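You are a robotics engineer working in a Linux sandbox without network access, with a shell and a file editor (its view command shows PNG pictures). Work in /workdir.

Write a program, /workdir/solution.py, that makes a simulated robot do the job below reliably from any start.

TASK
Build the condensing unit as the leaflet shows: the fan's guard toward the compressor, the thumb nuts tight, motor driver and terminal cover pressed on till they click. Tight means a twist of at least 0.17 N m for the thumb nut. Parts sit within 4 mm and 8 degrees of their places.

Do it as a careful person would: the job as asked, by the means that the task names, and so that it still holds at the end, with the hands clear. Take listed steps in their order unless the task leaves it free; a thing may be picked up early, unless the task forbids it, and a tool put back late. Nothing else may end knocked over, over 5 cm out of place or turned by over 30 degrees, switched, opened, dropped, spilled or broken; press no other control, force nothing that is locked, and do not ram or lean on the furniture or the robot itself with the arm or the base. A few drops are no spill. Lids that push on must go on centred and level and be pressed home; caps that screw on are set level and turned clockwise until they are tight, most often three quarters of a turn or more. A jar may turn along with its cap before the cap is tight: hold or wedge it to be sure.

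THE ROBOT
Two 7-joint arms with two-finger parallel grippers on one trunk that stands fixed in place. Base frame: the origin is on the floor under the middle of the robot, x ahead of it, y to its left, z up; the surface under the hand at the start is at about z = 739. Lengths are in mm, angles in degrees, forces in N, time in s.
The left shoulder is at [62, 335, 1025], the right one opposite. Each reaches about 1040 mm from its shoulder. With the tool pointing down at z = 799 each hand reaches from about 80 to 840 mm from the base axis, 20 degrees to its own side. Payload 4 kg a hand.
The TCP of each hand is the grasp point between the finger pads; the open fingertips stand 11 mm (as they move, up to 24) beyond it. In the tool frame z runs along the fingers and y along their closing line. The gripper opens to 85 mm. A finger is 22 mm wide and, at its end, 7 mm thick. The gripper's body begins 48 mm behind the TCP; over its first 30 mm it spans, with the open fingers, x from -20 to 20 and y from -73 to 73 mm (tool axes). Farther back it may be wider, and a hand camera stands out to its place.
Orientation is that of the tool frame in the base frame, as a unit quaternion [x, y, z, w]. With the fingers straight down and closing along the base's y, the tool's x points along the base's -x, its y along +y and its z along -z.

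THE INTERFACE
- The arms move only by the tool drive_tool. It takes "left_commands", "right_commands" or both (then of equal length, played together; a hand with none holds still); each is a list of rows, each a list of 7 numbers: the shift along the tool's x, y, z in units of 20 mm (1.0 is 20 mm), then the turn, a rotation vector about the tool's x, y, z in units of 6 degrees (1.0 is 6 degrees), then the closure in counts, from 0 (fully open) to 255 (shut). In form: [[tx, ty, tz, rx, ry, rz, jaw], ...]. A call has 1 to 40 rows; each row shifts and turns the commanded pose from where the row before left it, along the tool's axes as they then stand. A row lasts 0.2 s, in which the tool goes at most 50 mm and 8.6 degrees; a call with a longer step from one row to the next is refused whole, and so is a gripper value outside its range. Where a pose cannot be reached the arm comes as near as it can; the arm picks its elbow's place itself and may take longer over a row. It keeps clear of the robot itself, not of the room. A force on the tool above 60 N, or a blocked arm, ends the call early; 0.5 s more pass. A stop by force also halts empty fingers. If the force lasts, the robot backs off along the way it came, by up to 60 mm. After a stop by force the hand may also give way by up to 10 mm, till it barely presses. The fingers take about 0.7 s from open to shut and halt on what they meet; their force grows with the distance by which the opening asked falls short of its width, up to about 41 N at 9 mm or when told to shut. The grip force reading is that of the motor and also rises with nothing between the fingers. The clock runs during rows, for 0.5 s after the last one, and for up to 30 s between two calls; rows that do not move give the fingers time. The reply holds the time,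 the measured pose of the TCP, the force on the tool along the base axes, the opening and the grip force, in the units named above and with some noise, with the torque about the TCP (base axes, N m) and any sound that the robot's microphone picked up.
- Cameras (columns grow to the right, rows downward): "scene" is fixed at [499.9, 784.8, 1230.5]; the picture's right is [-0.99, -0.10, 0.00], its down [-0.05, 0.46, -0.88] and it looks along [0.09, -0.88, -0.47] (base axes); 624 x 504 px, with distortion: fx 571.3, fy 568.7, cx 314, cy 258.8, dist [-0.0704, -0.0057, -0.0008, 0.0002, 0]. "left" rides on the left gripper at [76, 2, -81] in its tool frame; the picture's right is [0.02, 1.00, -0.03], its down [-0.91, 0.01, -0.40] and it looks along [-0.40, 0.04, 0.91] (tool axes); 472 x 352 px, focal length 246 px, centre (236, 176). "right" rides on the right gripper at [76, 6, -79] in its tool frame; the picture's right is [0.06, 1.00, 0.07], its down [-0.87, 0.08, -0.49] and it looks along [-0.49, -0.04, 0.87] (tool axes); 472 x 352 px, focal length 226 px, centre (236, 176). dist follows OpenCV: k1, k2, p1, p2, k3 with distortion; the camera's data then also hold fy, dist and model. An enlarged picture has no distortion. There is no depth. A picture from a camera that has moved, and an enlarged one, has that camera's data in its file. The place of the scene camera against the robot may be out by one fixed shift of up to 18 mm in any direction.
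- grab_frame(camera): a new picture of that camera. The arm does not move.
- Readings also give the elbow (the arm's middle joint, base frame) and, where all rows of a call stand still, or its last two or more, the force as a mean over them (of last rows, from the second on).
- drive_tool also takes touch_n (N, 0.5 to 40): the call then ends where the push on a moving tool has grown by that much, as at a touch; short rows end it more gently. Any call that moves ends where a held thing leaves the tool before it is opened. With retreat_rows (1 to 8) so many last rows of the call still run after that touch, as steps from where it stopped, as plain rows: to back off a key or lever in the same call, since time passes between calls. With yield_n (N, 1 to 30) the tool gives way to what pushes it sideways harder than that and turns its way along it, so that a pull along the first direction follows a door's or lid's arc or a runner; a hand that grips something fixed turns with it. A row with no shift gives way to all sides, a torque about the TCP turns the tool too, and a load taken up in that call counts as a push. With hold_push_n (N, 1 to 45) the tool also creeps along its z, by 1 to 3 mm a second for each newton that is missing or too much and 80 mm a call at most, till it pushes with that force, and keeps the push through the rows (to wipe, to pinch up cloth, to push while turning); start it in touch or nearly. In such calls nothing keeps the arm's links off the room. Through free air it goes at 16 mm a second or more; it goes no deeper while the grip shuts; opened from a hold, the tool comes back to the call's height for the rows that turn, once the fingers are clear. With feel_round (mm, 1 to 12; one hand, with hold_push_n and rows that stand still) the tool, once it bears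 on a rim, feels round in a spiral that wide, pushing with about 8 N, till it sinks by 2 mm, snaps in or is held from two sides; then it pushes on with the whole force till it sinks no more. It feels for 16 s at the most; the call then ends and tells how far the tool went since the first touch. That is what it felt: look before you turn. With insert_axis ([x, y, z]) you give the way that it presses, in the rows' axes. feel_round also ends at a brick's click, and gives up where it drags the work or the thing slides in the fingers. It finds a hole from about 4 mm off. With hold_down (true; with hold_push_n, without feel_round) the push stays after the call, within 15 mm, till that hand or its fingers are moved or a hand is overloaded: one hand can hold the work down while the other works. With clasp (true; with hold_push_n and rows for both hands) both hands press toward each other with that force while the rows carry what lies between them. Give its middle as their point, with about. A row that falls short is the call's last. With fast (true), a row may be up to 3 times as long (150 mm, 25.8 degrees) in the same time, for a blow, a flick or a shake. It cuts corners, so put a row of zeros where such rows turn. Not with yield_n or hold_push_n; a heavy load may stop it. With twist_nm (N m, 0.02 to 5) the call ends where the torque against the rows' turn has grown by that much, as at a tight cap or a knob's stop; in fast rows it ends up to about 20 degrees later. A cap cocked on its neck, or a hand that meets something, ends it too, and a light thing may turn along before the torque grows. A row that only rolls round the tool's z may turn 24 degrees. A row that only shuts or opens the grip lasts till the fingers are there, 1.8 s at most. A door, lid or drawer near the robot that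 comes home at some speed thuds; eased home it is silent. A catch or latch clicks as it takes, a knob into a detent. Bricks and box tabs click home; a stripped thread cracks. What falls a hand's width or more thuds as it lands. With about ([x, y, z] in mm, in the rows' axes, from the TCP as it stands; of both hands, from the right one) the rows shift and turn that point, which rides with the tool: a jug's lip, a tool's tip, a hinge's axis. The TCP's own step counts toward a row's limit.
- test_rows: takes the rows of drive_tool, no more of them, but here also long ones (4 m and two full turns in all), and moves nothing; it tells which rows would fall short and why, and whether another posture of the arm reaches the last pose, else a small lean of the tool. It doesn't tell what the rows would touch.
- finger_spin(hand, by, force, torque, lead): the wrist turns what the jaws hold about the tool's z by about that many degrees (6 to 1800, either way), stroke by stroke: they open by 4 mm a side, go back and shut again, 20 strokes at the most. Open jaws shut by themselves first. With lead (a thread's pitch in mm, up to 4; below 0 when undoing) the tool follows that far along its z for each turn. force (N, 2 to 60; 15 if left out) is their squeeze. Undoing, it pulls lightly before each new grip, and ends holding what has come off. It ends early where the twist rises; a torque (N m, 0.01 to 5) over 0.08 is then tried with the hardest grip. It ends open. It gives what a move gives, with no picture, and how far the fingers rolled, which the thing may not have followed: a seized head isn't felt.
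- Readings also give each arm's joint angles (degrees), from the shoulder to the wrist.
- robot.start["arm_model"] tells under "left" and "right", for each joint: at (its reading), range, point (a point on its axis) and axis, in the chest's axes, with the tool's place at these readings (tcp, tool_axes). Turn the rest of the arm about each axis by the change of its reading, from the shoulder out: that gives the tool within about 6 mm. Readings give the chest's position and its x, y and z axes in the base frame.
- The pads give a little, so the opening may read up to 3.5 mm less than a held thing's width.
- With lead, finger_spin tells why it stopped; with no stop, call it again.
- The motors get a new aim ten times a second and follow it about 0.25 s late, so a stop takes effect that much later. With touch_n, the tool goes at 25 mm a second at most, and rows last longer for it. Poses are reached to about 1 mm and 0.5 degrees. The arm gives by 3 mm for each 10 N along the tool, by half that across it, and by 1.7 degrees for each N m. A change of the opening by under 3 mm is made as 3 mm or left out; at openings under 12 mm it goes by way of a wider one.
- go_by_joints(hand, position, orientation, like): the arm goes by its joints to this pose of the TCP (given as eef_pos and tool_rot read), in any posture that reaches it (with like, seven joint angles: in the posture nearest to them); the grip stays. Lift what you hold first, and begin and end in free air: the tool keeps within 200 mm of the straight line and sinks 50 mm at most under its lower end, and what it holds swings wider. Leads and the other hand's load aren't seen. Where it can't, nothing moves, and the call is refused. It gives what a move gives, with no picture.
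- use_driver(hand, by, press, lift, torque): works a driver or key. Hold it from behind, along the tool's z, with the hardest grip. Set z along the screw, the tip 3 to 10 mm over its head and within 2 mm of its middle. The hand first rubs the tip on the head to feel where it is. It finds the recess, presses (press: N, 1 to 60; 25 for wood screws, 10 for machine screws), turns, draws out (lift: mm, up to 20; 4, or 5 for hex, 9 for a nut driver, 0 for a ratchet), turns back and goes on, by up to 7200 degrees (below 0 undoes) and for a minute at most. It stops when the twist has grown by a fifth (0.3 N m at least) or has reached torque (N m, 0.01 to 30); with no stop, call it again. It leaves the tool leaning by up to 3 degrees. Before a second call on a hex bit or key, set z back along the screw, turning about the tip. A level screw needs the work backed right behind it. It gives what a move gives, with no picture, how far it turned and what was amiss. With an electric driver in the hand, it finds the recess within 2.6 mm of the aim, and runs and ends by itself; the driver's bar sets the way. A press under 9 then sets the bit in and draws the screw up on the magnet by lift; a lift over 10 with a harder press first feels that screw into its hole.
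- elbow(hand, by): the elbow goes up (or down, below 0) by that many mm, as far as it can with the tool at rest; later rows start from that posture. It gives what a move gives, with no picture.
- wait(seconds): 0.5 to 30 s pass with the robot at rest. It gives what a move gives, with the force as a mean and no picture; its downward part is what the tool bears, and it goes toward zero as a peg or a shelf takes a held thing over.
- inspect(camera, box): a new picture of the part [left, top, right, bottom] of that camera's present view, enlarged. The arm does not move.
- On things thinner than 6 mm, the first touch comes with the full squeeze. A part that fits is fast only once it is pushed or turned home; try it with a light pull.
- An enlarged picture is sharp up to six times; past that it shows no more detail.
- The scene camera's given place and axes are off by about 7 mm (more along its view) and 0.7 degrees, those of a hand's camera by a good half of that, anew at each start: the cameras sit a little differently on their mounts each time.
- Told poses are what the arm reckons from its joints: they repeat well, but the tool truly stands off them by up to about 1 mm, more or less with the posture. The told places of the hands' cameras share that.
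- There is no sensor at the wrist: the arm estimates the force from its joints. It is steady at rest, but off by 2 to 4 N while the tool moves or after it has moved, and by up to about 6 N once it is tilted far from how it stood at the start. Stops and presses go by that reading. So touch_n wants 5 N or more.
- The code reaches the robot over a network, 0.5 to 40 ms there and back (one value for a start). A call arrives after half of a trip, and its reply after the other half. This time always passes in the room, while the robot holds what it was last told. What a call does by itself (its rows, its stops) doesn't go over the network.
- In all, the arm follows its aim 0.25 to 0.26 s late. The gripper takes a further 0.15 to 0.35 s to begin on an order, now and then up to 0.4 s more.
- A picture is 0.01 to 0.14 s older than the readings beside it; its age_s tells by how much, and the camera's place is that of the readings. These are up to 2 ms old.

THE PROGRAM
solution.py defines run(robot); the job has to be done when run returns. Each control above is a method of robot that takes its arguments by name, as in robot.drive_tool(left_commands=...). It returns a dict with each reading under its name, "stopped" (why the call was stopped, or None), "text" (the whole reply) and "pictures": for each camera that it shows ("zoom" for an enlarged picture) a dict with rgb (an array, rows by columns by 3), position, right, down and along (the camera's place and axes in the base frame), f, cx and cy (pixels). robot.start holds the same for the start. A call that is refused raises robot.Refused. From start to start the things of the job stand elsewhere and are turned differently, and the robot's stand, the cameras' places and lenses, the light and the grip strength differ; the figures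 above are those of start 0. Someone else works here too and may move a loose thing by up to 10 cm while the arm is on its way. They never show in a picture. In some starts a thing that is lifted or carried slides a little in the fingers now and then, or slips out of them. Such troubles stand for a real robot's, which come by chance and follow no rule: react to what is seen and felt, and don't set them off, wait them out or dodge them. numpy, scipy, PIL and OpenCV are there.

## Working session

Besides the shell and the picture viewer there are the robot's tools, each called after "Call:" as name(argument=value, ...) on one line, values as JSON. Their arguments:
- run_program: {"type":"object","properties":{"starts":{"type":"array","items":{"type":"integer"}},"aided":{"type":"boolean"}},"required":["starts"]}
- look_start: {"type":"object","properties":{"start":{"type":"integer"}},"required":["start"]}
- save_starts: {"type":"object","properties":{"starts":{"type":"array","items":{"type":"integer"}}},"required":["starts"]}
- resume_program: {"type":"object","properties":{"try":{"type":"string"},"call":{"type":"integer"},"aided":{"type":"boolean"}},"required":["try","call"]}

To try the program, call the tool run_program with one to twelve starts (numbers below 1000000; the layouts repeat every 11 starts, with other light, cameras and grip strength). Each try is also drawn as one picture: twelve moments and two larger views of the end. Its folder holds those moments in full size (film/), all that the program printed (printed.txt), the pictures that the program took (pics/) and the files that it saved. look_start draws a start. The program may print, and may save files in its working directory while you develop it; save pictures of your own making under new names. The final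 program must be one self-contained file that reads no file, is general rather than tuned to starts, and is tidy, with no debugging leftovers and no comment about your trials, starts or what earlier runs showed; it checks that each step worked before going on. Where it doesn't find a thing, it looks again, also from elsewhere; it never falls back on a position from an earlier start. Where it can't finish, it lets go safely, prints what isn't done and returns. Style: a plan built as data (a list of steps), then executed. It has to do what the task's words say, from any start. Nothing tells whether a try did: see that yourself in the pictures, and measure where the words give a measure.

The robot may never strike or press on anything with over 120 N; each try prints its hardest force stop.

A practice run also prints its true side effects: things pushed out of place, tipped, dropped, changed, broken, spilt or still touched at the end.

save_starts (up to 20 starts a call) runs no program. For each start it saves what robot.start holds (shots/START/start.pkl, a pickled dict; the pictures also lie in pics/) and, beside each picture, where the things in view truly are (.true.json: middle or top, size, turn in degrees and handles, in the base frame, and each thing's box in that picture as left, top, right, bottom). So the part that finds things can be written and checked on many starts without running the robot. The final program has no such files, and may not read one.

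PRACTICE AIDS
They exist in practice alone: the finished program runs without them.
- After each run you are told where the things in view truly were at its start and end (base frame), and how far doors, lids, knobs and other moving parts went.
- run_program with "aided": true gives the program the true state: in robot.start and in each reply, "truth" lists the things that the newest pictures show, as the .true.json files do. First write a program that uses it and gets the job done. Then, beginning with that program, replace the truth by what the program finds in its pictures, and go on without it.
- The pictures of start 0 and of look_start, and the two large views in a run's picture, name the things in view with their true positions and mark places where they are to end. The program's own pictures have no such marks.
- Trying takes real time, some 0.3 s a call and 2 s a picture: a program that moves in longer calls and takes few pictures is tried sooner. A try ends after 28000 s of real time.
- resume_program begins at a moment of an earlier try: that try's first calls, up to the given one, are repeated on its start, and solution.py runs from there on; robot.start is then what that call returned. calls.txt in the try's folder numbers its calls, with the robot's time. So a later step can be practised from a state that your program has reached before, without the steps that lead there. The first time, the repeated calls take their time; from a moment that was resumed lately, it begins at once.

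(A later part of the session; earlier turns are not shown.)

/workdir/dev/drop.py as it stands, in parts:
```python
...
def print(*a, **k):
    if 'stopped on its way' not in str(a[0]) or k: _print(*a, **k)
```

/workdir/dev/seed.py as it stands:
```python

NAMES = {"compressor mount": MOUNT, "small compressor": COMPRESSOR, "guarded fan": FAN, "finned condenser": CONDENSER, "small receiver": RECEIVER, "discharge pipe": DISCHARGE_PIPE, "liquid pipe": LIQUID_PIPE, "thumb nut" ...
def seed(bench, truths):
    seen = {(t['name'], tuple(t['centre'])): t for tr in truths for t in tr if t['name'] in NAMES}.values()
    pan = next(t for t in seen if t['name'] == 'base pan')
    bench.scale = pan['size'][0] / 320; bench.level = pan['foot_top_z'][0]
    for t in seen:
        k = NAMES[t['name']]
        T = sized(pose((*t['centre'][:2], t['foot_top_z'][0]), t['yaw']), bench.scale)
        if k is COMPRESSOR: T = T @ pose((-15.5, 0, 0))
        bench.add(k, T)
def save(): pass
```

```bash
cd /workdir && cat src/40_arm.py src/60_grips.py; grep -n "glance\|examine" runs/032_start202/dev.txt | cut -c1-220 | head -30
```

```text
# ---------------------------------------------------------------- an arm

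EASY_MOMENT = 33.8      # N m that a shoulder lifts briskly, the arm's own weight included


def pointing(at, bearing, tilt=0.0, lean=0.0):
    """The tool pointing down with its camera toward the bearing; tilt swings the fingers that way too."""
    return pose(at, bearing, roll=lean) @ pose(pitch=-tilt, roll=180)


def backed(tool, by):
    return tool @ pose((0, 0, -by))


class Arm:
    """One arm with its gripper and its camera."""

    def __init__(self, robot, name):
        self.robot, self.name = robot, name
        self.side = 1 if name == "left" else -1
        model = robot.start["arm_model"][name]
        joints = np.array([*model["point"], model["tcp"]])
        self.shoulder = np.r_[joints[0, :2], joints[1, 2]] + robot.start["chest position"]
        self.upper, self.fore, self.hand = (norm(joints[k + 2] - joints[k]) for k in (1, 3, 5))
        self.longest = self.upper + self.fore - 9
        self.home = pointing(self.shoulder + (330, 130 * self.side, 0), 20 * self.side)
        self.opening = WIDE
        self.load, self.hold = None, np.eye(4)
        self.clicked = False
        self.note(robot.start)
        picture = self.robot.grab_frame(camera=name)["pictures"][name]
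        self.lens = View(picture)
        self.mount = inv(self.tool) @ self.lens.frame
        self.correction = np.eye(4)
        self.views = []

    def note(self, reply):
        self.reply = reply
        self.tool = pose(reply[self.name + "_eef_pos"])
        self.tool[:3, :3] = Rotation.from_quat(reply[self.name + "_tool_rot"]).as_matrix()
        self.gap = reply[self.name + "_finger_gap"]
        self.force = np.array(reply[self.name + "_ft_force"])
        self.torque = np.array(reply[self.name + "_wrist_torque"])
        self.clicked |= bool(re.search("heard.*(snap|click)", reply["text"]))
        if self.load:
            self.load.frame = self.tool @ self.hold
        return reply

    @property
    def grips(self):
        return self.reply[self.name + "_finger_force"] > 4 and self.gap > self.opening + 1

    @property
    def wound(self):
        """Whether the joints have strayed far from the posture with the elbow up."""
        return np.abs(self.reply[self.name + "_joint angles"] - self.posture(self.tool)).max() > 35

    def take(self, thing):
        """From now on the thing rides with the tool."""
        self.load, self.hold = thing, inv(self.tool) @ thing.frame

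    def vantage(self, place, height=300.0, lean=0.0):
        """A tool frame from which the camera looks down on a place, past the fingers; with a lean, from one side."""
        way = (place - self.shoulder) * (1, 1, 0)
        out = np.clip(norm(way) - 0.4 * height, 450, 800)
        return pose(place, heading(way), roll=lean) @ pointing((out - norm(way), 0, height), 0, 38)

    def wrist(self, tools):
        return tools[..., :3, 3] - self.hand * tools[..., :3, 2] - self.shoulder

    def posture(self, tools):
        """The joint angles that give these tool frames with the elbow up."""
        tools = np.reshape(tools, (-1, 4, 4))
        wrist = self.wrist(tools)
        span = np.linalg.norm(wrist, axis=1)
        bend = np.arccos(np.clip((span ** 2 - self.upper ** 2 - self.fore ** 2) / (2 * self.upper * self.fore), -1, 1))
        turn = np.arctan2(wrist[:, 1], wrist[:, 0])
        dip = np.arccos(wrist[:, 2] / span) - np.arctan2(np.sin(bend), self.upper / self.fore + np.cos(bend))
        m = Rotation.from_euler("ZY", np.c_[turn, dip + bend]).inv().as_matrix() @ tools[:, :3, :3]
        angles = np.c_[-turn, dip, 0 * dip, bend, np.arctan2(m[:, 1, 2], m[:, 0, 2]),
                       np.arccos(np.clip(m[:, 2, 2], -1, 1)), np.arctan2(-m[:, 2, 1], m[:, 2, 0])]
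        return np.degrees(angles) * self.side ** np.arange(1, 8)

    def strain(self, tools, weight=0.0):
        """How awkward each tool frame is with a load of that weight (N): 0 if easy, infinite if out of reach."""
        tools = np.reshape(tools, (-1, 4, 4))
        _, dip, _, bend, swivel, wrist, roll = np.abs(self.posture(tools)).T
        out = np.linalg.norm(tools[:, :2, 3] - self.shoulder[:2], axis=1) / 1000
        moment = 16.4 * np.sin(np.radians(dip)) + 6.1 * np.sin(np.radians(dip + bend)) + (11.9 + weight) * out
        strain = np.maximum([(36 - bend) / 6, (25 - wrist) / 6, 3 * (moment - EASY_MOMENT)], 0).sum(0)
        able = (bend > 18) & (bend < 140) & (wrist > 10) & (wrist < 114) & (roll < 160) & (swivel < 120)
        return np.where(able, strain + (roll / 110) ** 2, np.inf)

    def within_reach(self, tool):
        """The tool frame, drawn toward the shoulder if it is too far out."""
        wrist = self.wrist(tool)
        excess = max(norm(wrist[:2]) - np.sqrt(self.longest ** 2 - wrist[2] ** 2) + 1, 0)
        return pose(-excess * unit(wrist * (1, 1, 0))) @ tool

    def swing(self, start, goal):
        """Tool frames from start to goal; the load, or else the wrist, goes straight, and rolls within its range."""
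        ends = [self.wrist(start), self.wrist(goal)]
        bearings = [heading(tool[:3, 0]) for tool in (start, goal)]
        first, last = (heading(end) + wrap(bearing - heading(end)) for end, bearing in zip(ends, bearings))
        tilts = [untwist(inv(pointing(tool[:3, 3], bearing)) @ tool) for tool, bearing in zip((start, goal), bearings)]
        for righting in (0, 4):     # the hand rights itself on the way if the wrist would pass through straight
            angle = abs(last - first) + norm(tilts[1] - tilts[0]) + righting * norm(tilts[0] + tilts[1]) / 4
            tools = []
            for t in np.linspace(0, 1, int(norm(ends[1] - ends[0]) / 25 + angle / 8) + 2):
                tilt = (tilts[0] + t * (tilts[1] - tilts[0])) * (1 - righting * t * (1 - t))
                tool = pointing((0, 0, 0), first + t * (last - first)) @ twist(tilt)
                tool[:3, 3] = (start + t * (goal - start))[:3, 3]
                if not self.load:
                    tool[:2, 3] = (self.shoulder + ends[0] + t * (ends[1] - ends[0]) + self.hand * tool[:3, 2])[:2]
                tools.append(tool)
            if np.abs(self.posture(tools)[:, 4]).max() < 125:
                break
        return np.array(tools)

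    def row(self, step=np.zeros(6)):
        return [float(x) for x in (*step[:3] / 20, *step[3:] / 6, np.clip(3 * (WIDE - self.opening), 0, 255))]

    def drive(self, rows, **options):
        for first in range(0, len(rows), 40):
            self.note(self.robot.drive_tool(**{self.name + "_commands": rows[first:first + 40]}, **options))
            if self.reply["stopped"]:
                return False
        return True

    def move(self, *tools, pace=40.0, rest=0, **options):
        """Goes through the tool frames at `pace` mm a row; tells whether it got through without a stop."""
        rows, here = [], self.tool
        for tool in tools:
            whole, start = untwist(inv(here) @ tool), here
            count = int(max(norm(whole[:3]) / pace, norm(whole[3:]) / min(8.3, pace))) + 1
            for k in range(count):
                there = start @ twist(whole * (k + 1) / count)
                rows.append(self.row(untwist(inv(here) @ there)))
                here = there
        return self.drive(rows + [self.row()] * rest, **options)

    def rest(self, rows=2):
        self.drive([self.row()] * rows)

    def set_opening(self, opening):
        self.opening = float(np.clip(opening, 0, WIDE))
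        self.rest(2)

    def unwind(self):
        """Goes home by the joints, which leaves the elbow up and the wrist in the middle of its range."""
        self.note(self.robot.go_by_joints(
            hand=self.name, position=self.home[:3, 3].tolist(), like=self.posture(self.home)[0].tolist(),
            orientation=Rotation.from_matrix(self.home[:3, :3]).as_quat().tolist()))

    def look(self, points=None, margin=8.0):
        """A view enlarged round the points, or the camera's whole view."""
        self.lens.frame = self.tool @ self.mount @ self.correction
        size = self.lens.size
        middle = half = size / 2
        if points is not None:
            pixels = self.lens.project(points)
            border = margin * self.lens.f / self.lens.depth(points).mean()
            low, high = np.clip([pixels.min(0) - border, pixels.max(0) + border], 0, size)
            half = half * max(((high - low) / size).max(), 1 / 6)
            middle = np.clip((low + high) / 2, half, size - half)
        box = np.rint([*middle - half, *middle + half]).astype(int).tolist()
        picture = self.robot.inspect(camera=self.name, box=box)["pictures"]["zoom"]
        View.last = round(self.gap)  # DEV
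        return View(picture, self.correction, [(fingers_mesh(round(self.gap)), self.tool)])

    def clear_view(self, tool, place):
        """The tool frame, shifted on its level till the camera sees a place past the fingers and their load."""
        def cost(shifted):
            return norm(shifted - tool) + 1.5 * norm((shifted @ self.mount)[:2, 3] - place[:2])

        ring = lathe([(6, 0), (16, 0)], "", pose(place), 8)[0].reshape(-1, 3)
        solids = [(fingers_mesh(round(self.gap)), np.eye(4)), (self.load.kind.mesh, self.hold)]
        tools = sorted((pose((x, y, 0)) @ tool for x, y in itertools.product(range(-160, 161, 20), repeat=2)), key=cost)
        self.lens.frame = self.mount
        return next((shifted for shifted, strain in zip(tools, self.strain(tools))
                     if np.isfinite(strain) and self.lens.shows(carry(inv(shifted), ring), solids).all()), tool)

    def look_at_pads(self):
        """Views of the two finger pads, in the tool's frame."""
        corners = np.array(list(itertools.product((-11, 11), (self.gap / 2, self.gap / 2 + 7), (-27, 12))))
        views = [self.look(carry(self.tool, corners * (1, side, 1)), 10) for side in (-1, 1)]
        for view in views:
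            view.frame = inv(self.tool) @ view.frame
            view.covers = [(fingers_mesh(round(self.gap), pads=False), np.eye(4))]
        return views

    def correct(self, change):
        """Moves the camera on the hand, in the views that are kept too."""
        self.correction = self.correction @ change
        for view in self.views:
            view.frame = view.frame @ change

    def calibrate(self, views):
        """Finds how the camera really sits on the hand, from where it sees the finger pads."""
        pads, camera = pads_mesh(self.gap), self.mount
        best = 0.6, np.eye(4)
        for shift in itertools.product((0, -5, 5), repeat=3):
            seen = camera @ pose(shift) @ inv(camera)
            seen = fit(pads, seen, views, [], (6, 6, 6, 0.3, 0.3, 0.3, 0), (4, 3, 2, 1.5, 1), camera)
            seen = fit(pads, seen, views, [], (3, 3, 3, 2, 2, 2, 0), (1, 0.5, 0.3, 0.2, 0.1), camera)
            best = max(best, (support(pads, seen, views, []), seen), key=itemgetter(0))
            if best[0] > 0.88:
                break
        self.correct(inv(camera) @ inv(best[1]) @ camera)
        dev("calibration", self.name, best[0], untwist(self.correction))  # DEV
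        snap("pads", views[:2], [(pads, best[1])])  # DEV


# ---------------------------------------------------------------- choosing a grip

MEETING = 220   # the height over the bench at which one hand gives a part to the other
# How much wider than a part the fingers open, how far off the pads' middle they take it, and what that costs.
MANNERS = (16, 0, 0), (7, 0, 15), (7, 7, 20), (7, -7, 20)


@dataclass
class Grip:
    cost: float
    arm: Arm
    turn: np.ndarray            # how the thing will be turned against the frame that it is brought to
    take: np.ndarray = None     # the tool's frame on the thing
    handle: Handle = None
    opening: float = WIDE       # of the fingers, as they go round it


def grip_on(handle, scale, bearing, tilt, lean=0.0):
    """The tool's frame on a part that stands at the origin."""
    slant = np.radians(abs(wrap(tilt, 90)))
    beyond = (handle.depth * scale - 6.1 * np.sin(slant) - 4.9 * (1 - np.cos(slant))) / np.cos(slant)
    tool = pointing(np.multiply(handle.at, scale), bearing, tilt, lean)
    return backed(tool, fingertip(handle.width * scale) - min(beyond, 22))


@lru_cache(maxsize=None)
def holds_on(kind, number, scale, offset):
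    """All the tool frames on one of a part's handles in which only the pads touch the part, at its nominal size."""
    handle = kind.handles[number]
    holds = [grip_on(handle, scale, *way) @ pose((offset, 0, 0))
             for way in itertools.product(handle.bearings, range(0, 360, 6), handle.leans)]
    holds = [hold for hold in holds if hand_clearance(hold, handle.width * scale + 8, kind.points * scale) > 1]
    return sized(pose(), 1 / scale) @ np.reshape(holds, (-1, 4, 4))


def lookout(tool, rise):
    """Where the hand waits and looks before it goes down to the tool frame."""
    return backed(raised(tool, rise), 45)


class Access:
    """How well an arm gets at a thing in some frame, with each hold and each turn that leaves it looking the same."""

    def __init__(self, bench, arm, thing, frame, holds, gap, rise, beside=()):
        kind, self.arm, self.holds, self.gap, self.rise = thing.kind, arm, holds, gap, rise
        bottom, points = kind.bottom(frame), np.concatenate([bench.obstacles(thing), *beside])
        near = np.linalg.norm(points[:, :2] - frame[:2, 3], axis=1) < 400
        self.points = points[near & (points[:, 2] > min(bottom + 1.5, bench.level + 40))]
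        self.tools = frame @ kind.turns @ holds[:, None]
        tools, body = self.tools.reshape(-1, 4, 4), hand_points(round(gap))
        heights = tools[:, 2, :3] @ body.T + tools[:, 2, 3:] - min(bottom, bench.level + 16)
        clear = (heights > np.where(body[:, 2] > -30, 1, 8)).all(1) & (tools[:, 2, 2] < -0.25)
        tools, weight = tools[clear], kind.weight * bench.scale ** 3
        costs = np.full(len(clear), np.inf)
        costs[clear] = np.maximum(arm.strain(tools, weight), arm.strain(raised(tools, rise), weight))
        if bottom < bench.level + MEETING - 30:
            costs[clear] += 3.6 * np.arccos(np.minimum(-tools[:, 2, 2], 1)) + 2.5 * np.abs(tools[:, 2, 1])
        self.costs = costs.reshape(self.tools.shape[:2])
        self.least, self.turns = self.costs.min(1), {}

    def best_turn(self, hold):
        """For one of the holds: the least cost, now with the things round it, and that turn."""
        if hold not in self.turns:
            best = np.inf, 0
            for turn in np.argsort(self.costs[hold]):
                cost, tool = self.costs[hold, turn], self.tools[hold, turn]
                if cost < best[0] and hand_clearance(tool, self.gap, self.points) > 1.5:
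                    stages = tool, backed(tool, 25), raised(tool, self.rise), lookout(tool, self.rise)
                    room = min(hand_clearance(stage, self.gap, self.points) for stage in stages)
                    best = min(best, (cost + (max(14 - room, 0) / 4) ** 2 if room > 1.5 else np.inf, turn))
            self.least[hold], self.turns[hold] = best
        return self.least[hold], self.turns[hold]


class Grips:
    """The ways to take a thing that is in some frame."""

    def __init__(self, bench, thing, frame, handles=(0,), arms=None):
        self.bench, self.thing, self.ways = bench, thing, []
        self.start = frame  # DEV
        for (play, offset, fee), number, arm in itertools.product(MANNERS, handles, arms or bench.arms):
            handle, holds = thing.kind.handles[number], holds_on(thing.kind, number, bench.scale, offset)
            gap = min(handle.width * bench.scale + play, WIDE)
            self.ways.append((fee + number, handle, Access(bench, arm, thing, frame, holds, gap, handle.lift)))

    def best(self, end, entry=10, beside=()):
        """The grip that suits best to bring it to a frame, clear of the further sets of points beside that; or None."""
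        best, least = None, np.inf
        for fee, handle, here in self.ways:
            holds = np.flatnonzero(here.least + fee < least)
            if len(holds):
                there = Access(self.bench, here.arm, self.thing, end, here.holds[holds],
                               handle.width * self.bench.scale + 8, entry + 10, beside)
                for bound, k in sorted(zip(here.least[holds] + there.least + fee, itertools.count())):
                    if bound < least and here.best_turn(holds[k])[0] < least:
                        (taking, first), (putting, second) = here.best_turn(holds[k]), there.best_turn(k)
                        if taking + putting + fee < least:
                            least, (first, second) = taking + putting + fee, self.thing.kind.turns[[first, second]]
                            best = Grip(least, here.arm, second @ inv(first), first @ there.holds[k], handle, here.gap)
                            best.note = (here.arm.name, fee, *[round(180 - tilt_of(t)) * (1 if t[2, 0] > -.01 else -1) for t in (self.start @ best.take, end @ second @ there.holds[k])], round(float((end @ second @ there.holds[k])[2, 1]), 1), round(float(taking), 1), round(float(putting), 1))  # DEV
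        return best


def keep_grip(bench, arm, end):
    """The grip that an arm has on its load, if that can bring it to a frame; or None."""
    cost, turn = Access(bench, arm, arm.load, end, inv(arm.hold)[None], arm.gap + 8, 20).best_turn(0)
    return Grip(cost, arm, arm.load.kind.turns[turn]) if np.isfinite(cost) else None
9:[46] glance compressor [ 773.32 -220.15  738.31] -80.43 0.86
11:[47] glance motor driver [ 764.99 -340.44  738.31] 9.59 0.95
13:[50] glance receiver [778.17 307.26 744.46] -0.36 0.92
15:[52] glance fan [884.35 647.39 738.31] -92.66 0.24
17:[54] glance condenser [709.58 372.56 744.46] 88.74 0.82
20:[56] glance liquid pipe [651.76 306.38 744.46] -1.35 0.95
22:[57] glance discharge pipe [711.38 438.45 744.46] -1.37 0.96
24:[60] glance mount [ 607.02 -255.76  738.31] -0.09 0.89
26:[61] glance mount [ 535.47 -136.62  738.31] -0.21 0.94
28:[62] glance mount [ 555.05 -300.95  738.31] -0.13 0.88
30:[64] glance terminal cover [ 636.09 -414.88  738.31] 0.38 0.93
32:[67] glance mount [773.86 300.73 738.31] 0.17 0.72
34:[70] glance thumb nut [ 583.42 -209.02  738.31] -0.18 0.86
36:[71] glance thumb nut [ 537.63 -247.55  738.31] -0.2 0.91
38:[72] glance thumb nut [ 577.96 -103.69  738.31] -0.02 0.82
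104:[186] examine thumb nut [ 597.42 -194.74  834.89] -> thumb nut [ 584.82 -168.98  746.65] tilt 179.25 bottom 0.0 support 0.84
107:[198] examine fan [ 885.   -560.    797.49] -> fan [ 852.84 -645.56  787.07] tilt 9.97 bottom 0.0 support 0.0
110:[204] examine fan [ 910.   -560.    797.49] -> fan [ 854.57 -587.39  784.46] tilt 34.49 bottom 0.0 support 0.0
113:[212] examine fan [680.   245.   751.13] -> fan [670.98 231.27 785.49] tilt 0.0 bottom 0.0 support 0.99
128:[243] examine thumb nut [ 583.57 -171.05  772.27] -> thumb nut [ 583.89 -170.65  747.28] tilt 175.83 bottom 0.0 support 0.81
265:[559] examine terminal cover [ 636.06 -414.97  747.54] -> terminal cover [ 680.46 -368.22  753.73] tilt 68.56 bottom 0.0 support 0.0
268:[571] examine terminal cover [ 585.   -445.    747.54] -> terminal cover [ 584.01 -446.46  747.54] tilt 0.0 bottom 0.0 support 0.92
```

```bash
cd /workdir && for s in 202 203; do echo == $s; sed -n 1,45p runs/032_start$s/dev.txt | grep -v "^\[.*sight" | cut -c1-170; done; cat src/37_colour.py
```

```text
== 202
[2] == find the base pan and the parts 1
[16] calibration left 0.9 [-3.32 -0.33 -4.04  0.06 -0.03  0.4 ]
[17] short [ 3.33  0.79  2.4  -0.27  0.19  0.55]
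[30] calibration right 0.92 [-0.31 -3.74 -3.25  0.12 -0.42 -0.11]
[33] pan 0.73 [750.77  13.33 739.  ] 1.02
[37] gauge left [-0.   -0.18  0.  ] [751.98  12.96 737.7 ] 102.57
[43] gauge right [-0.06 -0.09  0.  ] [752.46  13.4  738.91] 102.57
[44]   colour compressor [ 777.76 -235.66  796.77] 0.71
[46] glance compressor [ 773.32 -220.15  738.31] -80.43 0.86
[46]   colour motor driver [ 765.   -340.    763.95] 0.42
[47] glance motor driver [ 764.99 -340.44  738.31] 9.59 0.95
[47]   colour receiver [775.   310.   811.13] 0.64
[50] glance receiver [778.17 307.26 744.46] -0.36 0.92
[50]   colour fan [895.   650.   785.49] 0.6
[52] glance fan [884.35 647.39 738.31] -92.66 0.24
[52]   colour condenser [710.   370.   811.13] 0.59
[54] glance condenser [709.58 372.56 744.46] 88.74 0.82
[55] board 0.86
[55]   colour liquid pipe [650.   305.   767.49] 0.65
[56] glance liquid pipe [651.76 306.38 744.46] -1.35 0.95
[56]   colour discharge pipe [710.   440.   766.46] 0.45
[57] glance discharge pipe [711.38 438.45 744.46] -1.37 0.96
[57]   colour mount [ 605.   -255.    746.51] 0.84
[60] glance mount [ 607.02 -255.76  738.31] -0.09 0.89
[60]   colour mount [ 535.   -135.    746.51] 0.83
[61] glance mount [ 535.47 -136.62  738.31] -0.21 0.94
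[61]   colour mount [ 555.   -300.    746.51] 0.81
[62] glance mount [ 555.05 -300.95  738.31] -0.13 0.88
[62]   colour terminal cover [ 635.   -415.    747.54] 0.93
[64] glance terminal cover [ 636.09 -414.88  738.31] 0.38 0.93
[64]   colour thumb nut [775.   300.   746.51] 0.73
[67] glance mount [773.86 300.73 738.31] 0.17 0.72
[67]   colour thumb nut [ 585.   -205.    746.51] 0.71
[70] glance thumb nut [ 583.42 -209.02  738.31] -0.18 0.86
[70]   colour thumb nut [ 540.   -245.    746.51] 0.7
[71] glance thumb nut [ 537.63 -247.55  738.31] -0.2 0.91
[71]   colour thumb nut [ 575.   -100.    746.51] 0.65
[72] glance thumb nut [ 577.96 -103.69  738.31] -0.02 0.82
[72] == set mount 1 129
[72] grip mount ('right', 0, 24, 24, 0.0, 2.6, 1.8)
[77] gripped -0.09 16.7 [ 0.47  0.24 -0.12 -0.13  0.15 -0.15] [0.9 0.6 0.3]
[79] in hand mount [ 0.12  0.15  0.1  -0.02 -0.55  0.24] support 0.97  [-0.22  0.13  0.51 -0.51 -0.55  0.9 ] 0.97
[81] in hand mount [-0.21  0.27  0.09 -0.08 -0.15 -0.03] support 0.98  [-0.54  0.28  0.49 -0.81 -0.16  1.31] 0.98
== 203
[2] == find the base pan and the parts 1
[16] calibration left 0.89 [ 2.15  1.37  2.41  0.07 -0.05  0.  ]
[29] calibration right 0.95 [-2.38 -0.    0.45  0.14 -0.03  0.18]
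[31] pan 0.75 [738.74 -17.87 739.  ] 1.01
[35] gauge right [ 0.01 -0.05  0.  ] [737.91 -18.39 744.6 ] 99.99
[41] gauge left [-0.02  0.01  0.  ] [738.13 -18.25 744.79] 99.94
[42]   colour compressor [ 728.38 -260.41  801.68] 0.7
[45] glance compressor [ 731.79 -240.96  744.7 ] -98.55 0.83
[45]   colour motor driver [ 675.   -445.    769.69] 0.42
[47] glance motor driver [ 676.11 -440.85  744.7 ] 41.48 0.92
[47]   colour receiver [750.   285.   815.67] 0.62
[50] glance receiver [753.98 281.2  750.69] 0.4 0.88
[50]   colour fan [810.   175.   790.68] 0.79
[51] glance fan [810.09 173.14 744.7 ] 87.18 0.9
[55] guard [0.02 0.81]
[55]   colour condenser [690.   330.   815.67] 0.35
[57] glance condenser [680.24 336.16 750.69] 95.62 0.8
[58] board 0.73
[58]   colour liquid pipe [630.   260.   773.14] 0.56
[59] glance liquid pipe [631.94 265.22 750.69] 6.67 0.91
[59]   colour discharge pipe [670.   395.   772.14] 0.47
[60] glance discharge pipe [673.88 399.9  750.69] 5.6 0.95
[60]   colour mount [ 630.   -245.    752.69] 0.86
[63] glance mount [ 629.3  -245.41  744.7 ] 0.18 0.94
[63]   colour mount [ 565.   -265.    752.69] 0.78
[64] glance mount [ 565.59 -268.63  744.7 ] -0.11 0.84
[64]   colour mount [ 605.   -350.    752.69] 0.78
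[65] glance mount [ 603.94 -349.77  744.7 ] 0.14 0.95
[65]   colour terminal cover [755.   280.   753.69] 0.65
[68] glance thumb nut [740.69 269.68 744.7 ] 0.04 0.29
[68]   colour terminal cover [875.   625.   753.69] 0.61
[70] glance thumb nut [888.31 632.22 744.7 ] 0.01 0.09
[70]   colour terminal cover [ 650.   -375.    753.69] 0.58
[73] glance terminal cover [ 653.86 -371.1   744.7 ] -0.16 0.97
[73]   colour thumb nut [755.   280.   752.69] 0.66
[76] glance thumb nut [740.79 269.9  744.7 ] -0.0 0.26
[76]   colour thumb nut [875.   630.   752.69] 0.6
[78] glance mount [884.64 634.92 744.7 ] 0.03 0.09
[78]   colour thumb nut [875.   655.   752.69] 0.58
[79] glance mount [870.23 635.92 744.7 ] -0.14 0.09
[79]   colour thumb nut [880.   675.   752.69] 0.58
[80] glance mount [871.45 651.28 744.7 ] 0.0 0.0
[80]   colour thumb nut [880.   700.   752.69] 0.57
[81] glance mount [872.97 716.4  744.7 ] 0.0 0.0
[81]   colour thumb nut [ 545.   -385.    752.69] 0.56


# ---------------------------------------------------------------- searching by colour

TINTS = {"black": 0, "white": 1, "grey": 1, "red": 2, "blue": 3, "yellow": 4, "copper": 4, "wood": 5}


def ramp(values, low, high):
    return np.clip((values - low) / (high - low), 0, 1)


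def covered(view, solids, colours=tuple(TINTS)):
    """The pixels that lie on or beside the solids' faces of these colours."""
    mask = np.zeros(view.rgb.shape[:2], np.uint8)
    for mesh, frame in solids:
        for quad in view.project(carry(frame, mesh.quads[np.isin(mesh.colours, colours)])):
            cv2.fillConvexPoly(mask, np.rint(quad).astype(np.int32), 1)
    return cv2.dilate(mask, np.ones((5, 5), np.uint8)) > 0


def tints(view, level):
    """How well each pixel fits each of the TINTS, judged against the wood of the bench; last, whether it counts."""
    rgb = cv2.GaussianBlur(view.rgb, (0, 0), 0.6)
    hue, saturation, value = cv2.split(cv2.cvtColor(rgb / 255, cv2.COLOR_RGB2HSV))
    free = ~covered(view, view.covers)
    wood = free & (hue < 75) & (saturation > 0.2) & (value > 0.35)
    light, depth = (np.median(x[wood]) for x in (value, saturation)) if wood.mean() > 0.02 else (0.8, 0.4)
    black = ramp(value / light, 0.7, 0.5) * ramp(saturation * value / (depth * light), 0.5, 0.3)
    white = ramp(saturation / depth, 0.7, 0.45) * ramp(value / light, 0.5, 0.8)
    red = ramp(np.abs(wrap(hue)), 22, 14) * ramp(saturation, 0.5, 0.65) * (1 - black)
    blue = ramp(np.abs(hue - 225), 45, 30) * ramp(saturation, 0.15, 0.35)
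    window = int(60 * view.f / (view.eye[2] - level)) | 1
    ratios = np.log((rgb + 20) / (cv2.medianBlur(view.rgb.astype(np.uint8), min(window, 99)) + 20.0))
    odd = ramp(np.maximum(np.ptp(ratios, axis=2), ratios.mean(2)), 0.1, 0.25) * (1 - np.maximum(black, blue))
    wood = ramp(saturation / depth, 0.35, 0.6) * (1 - np.max([black, red, blue], 0))
    return (np.dstack([black, white, red, blue, odd, wood * (1 - 0.4 * odd), free]) * free[..., None]).astype("f4")


class ColourMap:
    """The colours that several views show in layers over the bench, without the things that are known."""
    CELL, LAYER, RIM = 5.0, 10.0, 48

    def __init__(self, views, level, low, high):
        self.views, self.level, self.low = views, level, np.asarray(low, float)
        self.x, self.y = np.meshgrid(*(np.arange(a, b, self.CELL) for a, b in zip(low, high)), indexing="ij")
        self.maps = [tints(view, level) for view in views]
        self.layers = {}

    def blank(self, solids):
        """Lets the solids' own colours count as bare bench."""
        for view, maps in zip(self.views, self.maps):
            known = covered(view, solids)
            maps[known, TINTS["yellow"]] *= 1 - maps[known, TINTS["white"]]
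            for colour, tint in TINTS.items():
                maps[covered(view, solids, [colour]), tint] = 0
            maps[known, 5] = 0.8 * (maps[known, 6] - maps[known, :5].max(1))
        self.layers = {}

    def layer(self, k):
        """Each tint as a mean over the views; wood, which shows that a place is empty, as their most."""
        if k not in self.layers:
            points = np.dstack([self.x, self.y, np.full_like(self.x, self.level + k * self.LAYER)])
            sums, wood = 0, 0
            for view, maps in zip(self.views, self.maps):
                seen = cv2.remap(maps, view.project(points).astype("f4"), None, cv2.INTER_LINEAR)
                sums = sums + seen * unit(view.eye - points)[..., 2:].astype("f4") ** 3
                wood = np.maximum(wood, seen[..., 5])
            shares = np.dstack([sums[..., :5] / (sums[..., 6:] + 0.02), wood]).transpose(2, 0, 1)
            self.layers[k] = np.pad(shares, [(0, 0), (self.RIM, self.RIM), (self.RIM, self.RIM)])
        return self.layers[k]

    def mean(self, tint, points):
        """For each cell, the mean of a tint over points that are given from that cell."""
        rows, columns = self.x.shape
        cells = np.rint(points / (self.CELL, self.CELL, self.LAYER)).astype(int) + (self.RIM, self.RIM, 0)
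        return sum(self.layer(k)[tint, i:i + rows, j:j + columns] for i, j, k in cells) / len(cells)

    @staticmethod
    def probes(mesh, stance):
        """What a part shows from above, as (tint, points, weight); last the wood round it."""
        points, faces = mesh.scatter(1500)
        eyes = carry(inv(stance), [(0, 0, 500), (250, 0, 500), (-250, 0, 500), (0, 250, 500), (0, -250, 500)])
        weights = sum(np.maximum(mesh.normals[faces] @ unit(eye), 0) * ~mesh.hides(eye, points) for eye in eyes)
        points, colours = carry(stance, points), np.array([TINTS[name] for name in mesh.colours[faces]])
        probes, steps = [], (np.arange(24) + 0.5) / 24
        for tint in set(colours[weights > 0]):
            shares = np.cumsum(weights * (colours == tint)) / weights.sum()
            probes.append((tint, points[np.searchsorted(shares, steps * shares[-1])], shares[-1] ** 0.7))
        wider = (points[:, None, :2] + lathe([(9, 0)], "", sides=8)[0][0, :, :2]).reshape(-1, 2)
        hull = cv2.convexHull(wider.astype("f4"))[:, 0]
        hull = np.r_[hull, hull[:1]]
        along = np.r_[0, np.cumsum(np.linalg.norm(np.diff(hull, axis=0), axis=1))]
        rim = [np.interp(steps * along[-1], along, column) for column in hull.T]
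        return probes + [(TINTS["wood"], np.c_[rim[0], rim[1], np.full(24, points[:, 2].mean())], 1.5)]

    def candidates(self, kind, stance, count, hints=()):
        """The frames in which a part's colours fit best, as (score, frame); places near the hints are favoured."""
        probes = self.probes(kind.mesh, stance)
        radius = np.linalg.norm(probes[-1][1][:, :2], axis=1).max()
        yaws = np.arange(0, kind.period_in(stance) or 1, np.clip(900 // radius, 6, 30))
        scores = np.ones((len(yaws), *self.x.shape), "f4")
        for (score, yaw), (tint, points, weight) in itertools.product(zip(scores, yaws), probes):
            score *= (0.1 + 0.9 * self.mean(tint, carry(pose(yaw=yaw), points))) ** np.float32(weight)
        best, found = scores.max(0), []
        for x, y, _ in hints:
            best[np.hypot(self.x - x, self.y - y) > 180] *= 0.4
        for _ in range(count):
            i, j = np.unravel_index(best.argmax(), best.shape)
            at = (self.x[i, j], self.y[i, j], self.level)
            found.append((best[i, j], pose(at, yaws[scores[:, i, j].argmax()]) @ stance))
            cv2.circle(best, (int(j), int(i)), int(max(radius / 3, 20) / self.CELL), 0, -1)
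        return found
```

```bash
cd /workdir && cat dev/lib.py | head -120; ls runs/032_start202/pics | head -30
```

```text
import pickle, json, inspect, sys, glob, os, time
for f in sorted(glob.glob('/workdir/src/*.py')): exec(compile(open(f).read(),f,'exec'))
np.set_printoptions(precision=2,suppress=True,linewidth=200)
def sheet(ims,cols=3):
    ims=list(ims)
    while len(ims)%cols: ims.append(ims[0]*0)
    return np.vstack([np.hstack(ims[i:i+cols]) for i in range(0,len(ims),cols)])
def overlay(v,items,others=(),text='',gain=1):
    im=np.clip(255*(v.rgb[:,:,::-1]/255)**(1/gain),0,255).astype(np.uint8).copy()
    for mesh,T in items:
        loc,n,rim=v.trace(mesh,T,others,3)
        for p,r in zip(v.project(carry(T,loc)),rim):
            im[int(round(p[1])),int(round(p[0]))]=(255,0,255) if r else (0,200,0)
    cv2.putText(im,text,(5,15),0,0.5,(0,0,255),1)
    return im
def shift2d(v,mesh,T,others,mm):
    loc,n,rim=v.trace(mesh,T,others)
    P=carry(T,loc); px=v.project(P); k=v.f/v.depth(P).mean()
    b=np.round(np.arctan2(n[:,1],n[:,0])/(np.pi/8)).astype(int)%8
    c=np.zeros(2)
    for R,st in [(mm*k,3),(4,1)]:
        M=v.edge_map(st+1)
        g=np.arange(-R,R+.1,st); G=np.stack(np.meshgrid(g,g),-1).reshape(-1,2)+c
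        q=np.clip(np.round(px[None]+G[:,None]).astype(int),0,v.size-1)
        sc=(M[b[None],q[...,1],q[...,0]]*np.where(rim,1,.5)).mean(1); c=G[sc.argmax()]
    return c
def T_of(p,q):
    T=pose(p); T[:3,:3]=Rotation.from_quat(q).as_matrix(); return T
def rectify(v,T,ua,va,ur,vr,k,st=10,off=(0,0,0),gain=1.):
    U,W=np.meshgrid(np.arange(ur[0],ur[1],1/k),np.arange(vr[0],vr[1],np.sign(vr[1]-vr[0])/k))
    P=np.zeros(U.shape+(3,))+off; P[...,ua]=U; P[...,va]=W
    im=cv2.remap(v.rgb,v.project(carry(T,P)).astype(np.float32),None,cv2.INTER_CUBIC)
    im=(255*(np.clip(im[:,:,::-1],0,255)/255)**(1/gain)).astype(np.uint8).copy()
    for a in range(-400,400,st):
        for b in range(-400,400,st):
            x,y=int(round((a-ur[0])*k)),int(round((b-vr[0])*k*np.sign(vr[1]-vr[0])))
            cv2.circle(im,(x,y),1,(0,255,255) if a and b else (0,0,255),-1)
        if a%(2*st)==0:
            cv2.putText(im,str(a),(int((a-ur[0])*k)-8,10),0,.35,(255,0,0)); cv2.putText(im,str(a),(0,int((a-vr[0])*k*np.sign(vr[1]-vr[0]))+3),0,.35,(255,0,0))
    return im
def unpack(d,gap=85,pads=True,C=np.eye(4)):
    v=View.__new__(View); v.frame=d['frame']@C; v.f=d['f']; v.centre=d['centre']; v.rgb=cv2.imdecode(d['png'],1).astype(np.float32); v.size=np.array(v.rgb.shape[1::-1]); v.maps={}
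    v.covers=[(fingers_mesh(gap,pads),d['tool'])]; return v
exec(open('/workdir/dev/seed.py').read().split('def save')[0])
class FakeRobot:
    def __init__(s,n): s.start=pickle.load(open(f'/workdir/shots/{n%11}/start.pkl','rb'))
    def grab_frame(s,camera): return s.start
def load_survey(n,run='018'):
    D=pickle.load(open(f'/workdir/runs/{run}_start{n}/survey.pkl','rb'))
    b=Bench(FakeRobot(n)); seed(b,D['truth'])
    cf=f'/workdir/dev/cal_{run}_{n}.pkl'
    if not os.path.exists(cf):
        for a in b.arms:
            a.mount,a.gap=D['mount'][a.name]; a.calibrate([unpack(d,pads=False) for d in D['pads'][a.name]])
        pickle.dump({a.name:a.correction for a in b.arms},open(cf,'wb'))
    C=pickle.load(open(cf,'rb'))
    return b,[unpack(d,C=C[a]) for a,d in D['wide']],[(k,T,unpack(d,C=C[a])) for a,k,T,d in D['zoom']]
def load_snap(f):
    D=pickle.load(open(f,'rb')); G=globals()
    return G[D['items'][0][0]],D['items'][0][1],D['seed'],[unpack(d,d['gap']) for d in D['views']],[(G[n].mesh,T) for n,T in D['others'] if n in G],D['views'][0]['tool'],D['views'][0]['gap']
def snaps_of(pat):
    for p in sorted(glob.glob(pat)): yield p.split('/')[-3]+' '+os.path.basename(p)[:-4], load_snap(os.path.dirname(p)+'/'+os.path.basename(p)[:3]+'.pkl')
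def load_state(run,call):
    global STATE
    STATE=pickle.load(open(f'/workdir/runs/{run}/states/{call}.pkl','rb')); STATE=('x',*STATE[1:])
    b=Bench(FakeRobot(int(run.split('start')[1]))); resume(b); return b
000_left.json
000_left.png
000_right.json
000_right.png
000_scene.json
000_scene.png
001_left.json
001_left.png
002_right.json
002_right.png
008_zoom.json
008_zoom.png
009_zoom.json
009_zoom.png
010_zoom.json
010_zoom.png
013_zoom.json
013_zoom.png
014_zoom.json
014_zoom.png
015_zoom.json
015_zoom.png
017_zoom.json
017_zoom.png
018_zoom.json
018_zoom.png
019_zoom.json
019_zoom.png
025_zoom.json
025_zoom.png
```

```bash
cd /workdir && cat dev/pics.py; python3 - <<'E'
import cv2,numpy as np
ims=[cv2.imread(f'/workdir/runs/032_start202/pics/{n}.png') for n in ['008_zoom','013_zoom','017_zoom']]
ims+= [cv2.imread(f'/workdir/runs/032_start203/pics/{n}.png') for n in ['008_zoom','013_zoom','017_zoom']]
print([None if i is None else i.shape for i in ims])
E
ls runs/032_start203/pics | grep png | head -24 | tr '\n' ' '
```

```text
import sys,glob,cv2,numpy as np,json
run=glob.glob(f'/workdir/runs/{sys.argv[1]}*')[0]
calls=[int(l.split()[0]) for l in open(run+'/calls.txt') if 'inspect' in l]
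fs=sorted(glob.glob(run+'/pics/*_zoom.png'),key=lambda f:int(f.split('/')[-1].split('_')[0]))
print(len(calls),len(fs))
ims=[]
for a in sys.argv[2:]:
    k=int(np.argmin(np.abs(np.array(calls)-int(a)))); im=cv2.imread(fs[k]); im=(255*(im/255)**.7).astype(np.uint8); cv2.putText(im,str(calls[k]),(5,15),0,.5,(0,0,255)); ims.append(im)
    j=json.load(open(fs[k][:-3]+'json')); print(calls[k],j.get('position'),j.get('along'))
c=min(len(ims),3 if len(ims)<=9 else 4)
while len(ims)%c: ims.append(ims[0]*0)
cv2.imwrite('/workdir/view/s.png',np.vstack([np.hstack(ims[i:i+c]) for i in range(0,len(ims),c)]))
[(352, 472, 3), (352, 472, 3), (352, 472, 3), (352, 472, 3), (352, 472, 3), (352, 472, 3)]
000_left.png 000_right.png 000_scene.png 001_left.png 002_right.png 008_zoom.png 009_zoom.png 010_zoom.png 013_zoom.png 014_zoom.png 015_zoom.png 017_zoom.png 018_zoom.png 019_zoom.png 023_zoom.png 024_zoom.png 025_zoom.png 028_zoom.png 029_zoom.png 030_zoom.png 032_zoom.png 033_zoom.png 034_zoom.png 037_zoom.png 
```

```bash
cd /workdir && python3 - <<'E'
import cv2,numpy as np
ims=[cv2.imread(f'/workdir/runs/032_start202/pics/{n}.png') for n in ['008_zoom','013_zoom','017_zoom']]
ims+= [cv2.imread(f'/workdir/runs/032_start203/pics/{n}.png') for n in ['008_zoom','013_zoom','017_zoom']]
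cv2.imwrite('view/s.png',np.vstack([np.hstack(ims[:3]),np.hstack(ims[3:])]))
E
grep -n inspect runs/032_start202/calls.txt | head -20 | cut -c1-150; ls runs/032_start202/pics | grep png | head -24 | tr '\n' ' '
```

```text
6:6 20.6 s inspect
7:7 20.6 s inspect
8:8 20.7 s inspect
10:10 25.2 s inspect
11:11 25.2 s inspect
12:12 25.2 s inspect
14:14 29.8 s inspect
15:15 29.8 s inspect
16:16 29.8 s inspect
20:20 44.8 s inspect
21:21 44.8 s inspect
22:22 44.8 s inspect
24:24 49.3 s inspect
25:25 49.4 s inspect
26:26 49.4 s inspect
28:28 53.9 s inspect
29:29 54.0 s inspect
30:30 54.0 s inspect
33:33 68.3 s inspect
35:35 73.3 s inspect
000_left.png 000_right.png 000_scene.png 001_left.png 002_right.png 008_zoom.png 009_zoom.png 010_zoom.png 013_zoom.png 014_zoom.png 015_zoom.png 017_zoom.png 018_zoom.png 019_zoom.png 025_zoom.png 026_zoom.png 027_zoom.png 029_zoom.png 030_zoom.png 031_zoom.png 034_zoom.png 035_zoom.png 036_zoom.png 041_zoom.png 
```

View /workdir/view/s.png

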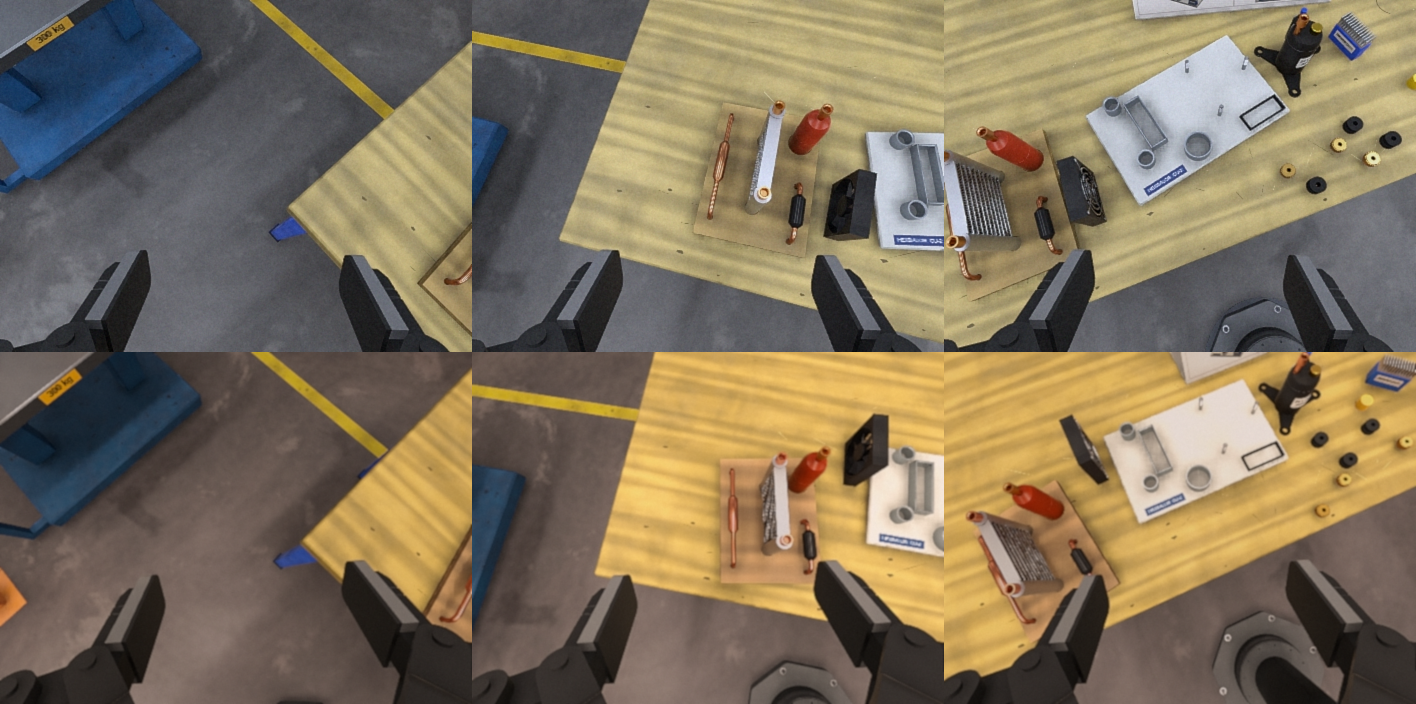

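```bash
cd /workdir && ls -d runs/0[12-3]* | tr '\n' ' '; echo; cat dev/seed.py | head -50; cat src/30_view.py | head -50; cat runs/032_start202/pics/008_zoom.json; cat src/01_dev.py | cut -c1-260
```

```text
runs/010_start0 runs/010_start9 runs/011_start0 runs/012_start0 runs/013_start0 runs/014_start0 runs/015_start0 runs/016_start0 runs/017_start0 runs/018_start0 runs/018_start1 runs/018_start10 runs/018_start2 runs/018_start3 runs/018_start4 runs/018_start5 runs/018_start6 runs/018_start7 runs/018_start8 runs/018_start9 runs/019_start0 runs/019_start1 runs/019_start10 runs/019_start2 runs/019_start3 runs/019_start4 runs/019_start5 runs/019_start6 runs/019_start7 runs/019_start8 runs/019_start9 runs/020_start7 runs/021_start11 runs/021_start12 runs/021_start13 runs/021_start14 runs/021_start15 runs/021_start16 runs/021_start17 runs/021_start18 runs/021_start19 runs/021_start20 runs/021_start21 runs/022_start0 runs/022_start9 runs/023_start0 runs/023_start1 runs/023_start2 runs/023_start3 runs/023_start7 runs/023_start9 runs/024_start100 runs/024_start101 runs/025_start100 runs/026_start100 runs/027_start100 runs/028_start100 runs/029_start100 runs/030_start11 runs/031_start11 runs/032_start200 runs/032_start201 runs/032_start202 runs/032_start203 

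NAMES = {"compressor mount": MOUNT, "small compressor": COMPRESSOR, "guarded fan": FAN, "finned condenser": CONDENSER, "small receiver": RECEIVER, "discharge pipe": DISCHARGE_PIPE, "liquid pipe": LIQUID_PIPE, "thumb nut": NUT, "terminal cover": COVER, "motor driver": DRIVER, "base pan": PAN, "parts board": BOARD}
def seed(bench, truths):
    seen = {(t['name'], tuple(t['centre'])): t for tr in truths for t in tr if t['name'] in NAMES}.values()
    pan = next(t for t in seen if t['name'] == 'base pan')
    bench.scale = pan['size'][0] / 320; bench.level = pan['foot_top_z'][0]
    for t in seen:
        k = NAMES[t['name']]
        T = sized(pose((*t['centre'][:2], t['foot_top_z'][0]), t['yaw']), bench.scale)
        if k is COMPRESSOR: T = T @ pose((-15.5, 0, 0))
        bench.add(k, T)
def save(): pass


# ---------------------------------------------------------------- pictures

class View:
    """A picture, its camera's frame, and the (mesh, frame) pairs that rode in front of that camera."""

    def __init__(self, picture, correction=np.eye(4), covers=()):
        frame = pose(picture["position"])
        axes = np.array([picture["right"], picture["down"], picture["along"]]).T
        frame[:3, :3] = Rotation.from_matrix(axes).as_matrix()
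        self.frame = frame @ correction
        self.f = picture["f"]
        self.centre = np.array([picture["cx"], picture["cy"]]) - 0.5
        self.rgb = np.asarray(picture["rgb"], np.float32)
        self.size = np.array(self.rgb.shape[1::-1])
        self.covers = list(covers)
        self.maps = {}
        self.gap = getattr(View, "last", 85)  # DEV

    @property
    def eye(self):
        return self.frame[:3, 3]

    def depth(self, points):
        return np.maximum((points - self.eye) @ self.frame[:3, 2], 1.0)

    def project(self, points):
        local = (points - self.eye) @ self.frame[:3, :3]
        return self.centre + self.f * local[..., :2] / np.maximum(local[..., 2:], 1.0)

    def rays(self, pixels):
        flat = (np.asarray(pixels, float) - self.centre) / self.f
        return flat @ self.frame[:3, :2].T + self.frame[:3, 2]

    def on_level(self, pixels, z):
        rays = self.rays(pixels)
        return self.eye + rays * (z - self.eye[2]) / np.minimum(rays[..., 2:], -1e-3)

    def brightness(self, points):
        pixels = self.project(points)[None].astype(np.float32)
        return cv2.remap(self.rgb, pixels, None, cv2.INTER_LINEAR)[0].mean(1)

    def holds(self, pixels, border=3):
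        return ((pixels >= border) & (pixels <= self.size - 1 - border)).all(-1)

    def shows(self, points, solids):
        shown = self.holds(self.project(points))
        for mesh, frame in [*solids, *self.covers]:
            back = inv(frame)
{"position": [427.5, 692.4, 1210.8], "right": [0.7276, -0.6855, -0.0264], "down": [-0.668, -0.6991, -0.2554], "along": [0.1566, 0.2035, -0.9665], "f": 273.9, "cx": 236.0, "cy": 176.0, "age_s": 0.036}import pickle, os, time  # DEV
np.set_printoptions(precision=2, suppress=True, linewidth=200)  # DEV
COUNT = [0, 0]  # DEV
def dev(*a): print(f"[{COUNT[1]}]", *[round(float(x), 2) if isinstance(x, (float, np.floating)) else x for x in a], flush=True, file=open('dev.txt', 'a') if os.path.exists('log.txt') else None)  # DEV
def snap(tag, views, items, others=(), seed=None):  # DEV
    if not os.path.exists('printed.txt'): return  # DEV
    os.makedirs('snaps', exist_ok=True); ims = []; COUNT[0] += 1  # DEV
    for v in views:  # DEV
        im = np.clip(255 * (v.rgb[:, :, ::-1] / 255) ** .8, 0, 255).astype(np.uint8).copy()  # DEV
        for mesh, T in items:  # DEV
            loc, n, rim = v.trace(mesh, T, others, 3)  # DEV
            for p, r in zip(np.rint(v.project(carry(T, loc))).astype(int), rim): im[p[1], p[0]] = (255, 0, 255) if r else (0, 220, 0)  # DEV
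        cv2.putText(im, f'{COUNT[0]} [{COUNT[1]}] {tag}', (5, 15), 0, .5, (0, 0, 255), 1); ims.append(im)  # DEV
    cv2.imwrite(f'snaps/{COUNT[0]:03d}_{COUNT[1]}_{tag.replace(" ", "_")}.png', np.hstack(ims))  # DEV
    names = {id(k.mesh): n for n, k in globals().items() if isinstance(k, Kind)}  # DEV
    pickle.dump(dict(views=[pack(v) for v in views], items=[(names.get(id(m)), T) for m, T in items], others=[(names.get(id(m)), T) for m, T in others], seed=seed), open(f'snaps/{COUNT[0]:03d}.pkl', 'wb'))  # DEV
class Spy:  # DEV
    def __init__(s, robot): s.robot = robot; s.start = robot.start; s.Refused = robot.Refused; s.log = open('log.txt', 'w'); s.truth = robot.start.get('truth')  # DEV
    def __getattr__(s, name):  # DEV
        def call(**k):  # DEV
            r = getattr(s.robot, name)(**k); COUNT[1] += 1; s.truth = r.get('truth')  # DEV
            if s.truth: pickle.dump((COUNT[1], name, s.truth), open('truth.pkl', 'ab'))  # DEV
            a = k.get('hand') or k.get('camera') or ('left' if 'left_commands' in k else 'right')  # DEV
            extra = [l for l in r['text'].split('\n') if not l.startswith(('left_', 'right_', 'chest', 't:', 'left joints', 'right joints'))]  # DEV
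            print(COUNT[1], name, {x: (len(y) if x.endswith('commands') else y) for x, y in k.items()}, *[r.get(x) for x in ('t', a + '_eef_pos', a + '_ft_force', a + '_wrist_torque', a + '_finger_gap', a + '_finger_force', a + '_joint angles') if x in r], ext
            return r  # DEV
        return call  # DEV
def pack(v): return dict(frame=v.frame, f=v.f, centre=v.centre, png=cv2.imencode('.png', v.rgb.astype(np.uint8))[1], tool=v.covers[0][1], gap=v.gap)  # DEV
STATE = None; T0 = time.time()  # DEV
def seats(): return [s[3] for s in PLAN if len(s) > 3]  # DEV
def checkpoint(bench, name):  # DEV
    dev('==', name, round(time.time() - T0)); names = {id(k): n for n, k in globals().items() if isinstance(k, Kind)}  # DEV
    os.makedirs('states', exist_ok=True); pickle.dump((name, bench.level, bench.scale, bench.ground, [(names[id(t.kind)], t.frame, t.seat and seats().index(t.seat), t.fast, t.fallen) for t in bench.things], [(a.correction, a.opening, a.load and bench.things.in
def resume(bench):  # DEV
    if STATE is None: return  # DEV
    name, bench.level, bench.scale, bench.ground, things, arms = STATE  # DEV
    bench.things = [Thing(globals()[n], f, None if s is None else seats()[s], *rest) for n, f, s, *rest in things]  # DEV
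    for a, (c, o, l, h) in zip(bench.arms, arms): a.correction, a.opening, a.load, a.hold = c, o, None if l is None else bench.things[l], h  # DEV
    if name == 'trouble' and hasattr(a.robot, 'Refused'): recover(bench)  # DEV
def truly(bench, frame):  # DEV
    t = min(getattr(bench.arms[0].robot, 'truth', None) or [dict(centre=(0, 0, 0))], key=lambda t: norm(t.get('centre', (0, 0, 0)) - carry(frame, (0, 0, 8))))  # DEV
    return [t.get(k) for k in ('centre', 'yaw', 'tilt')]  # DEV
```

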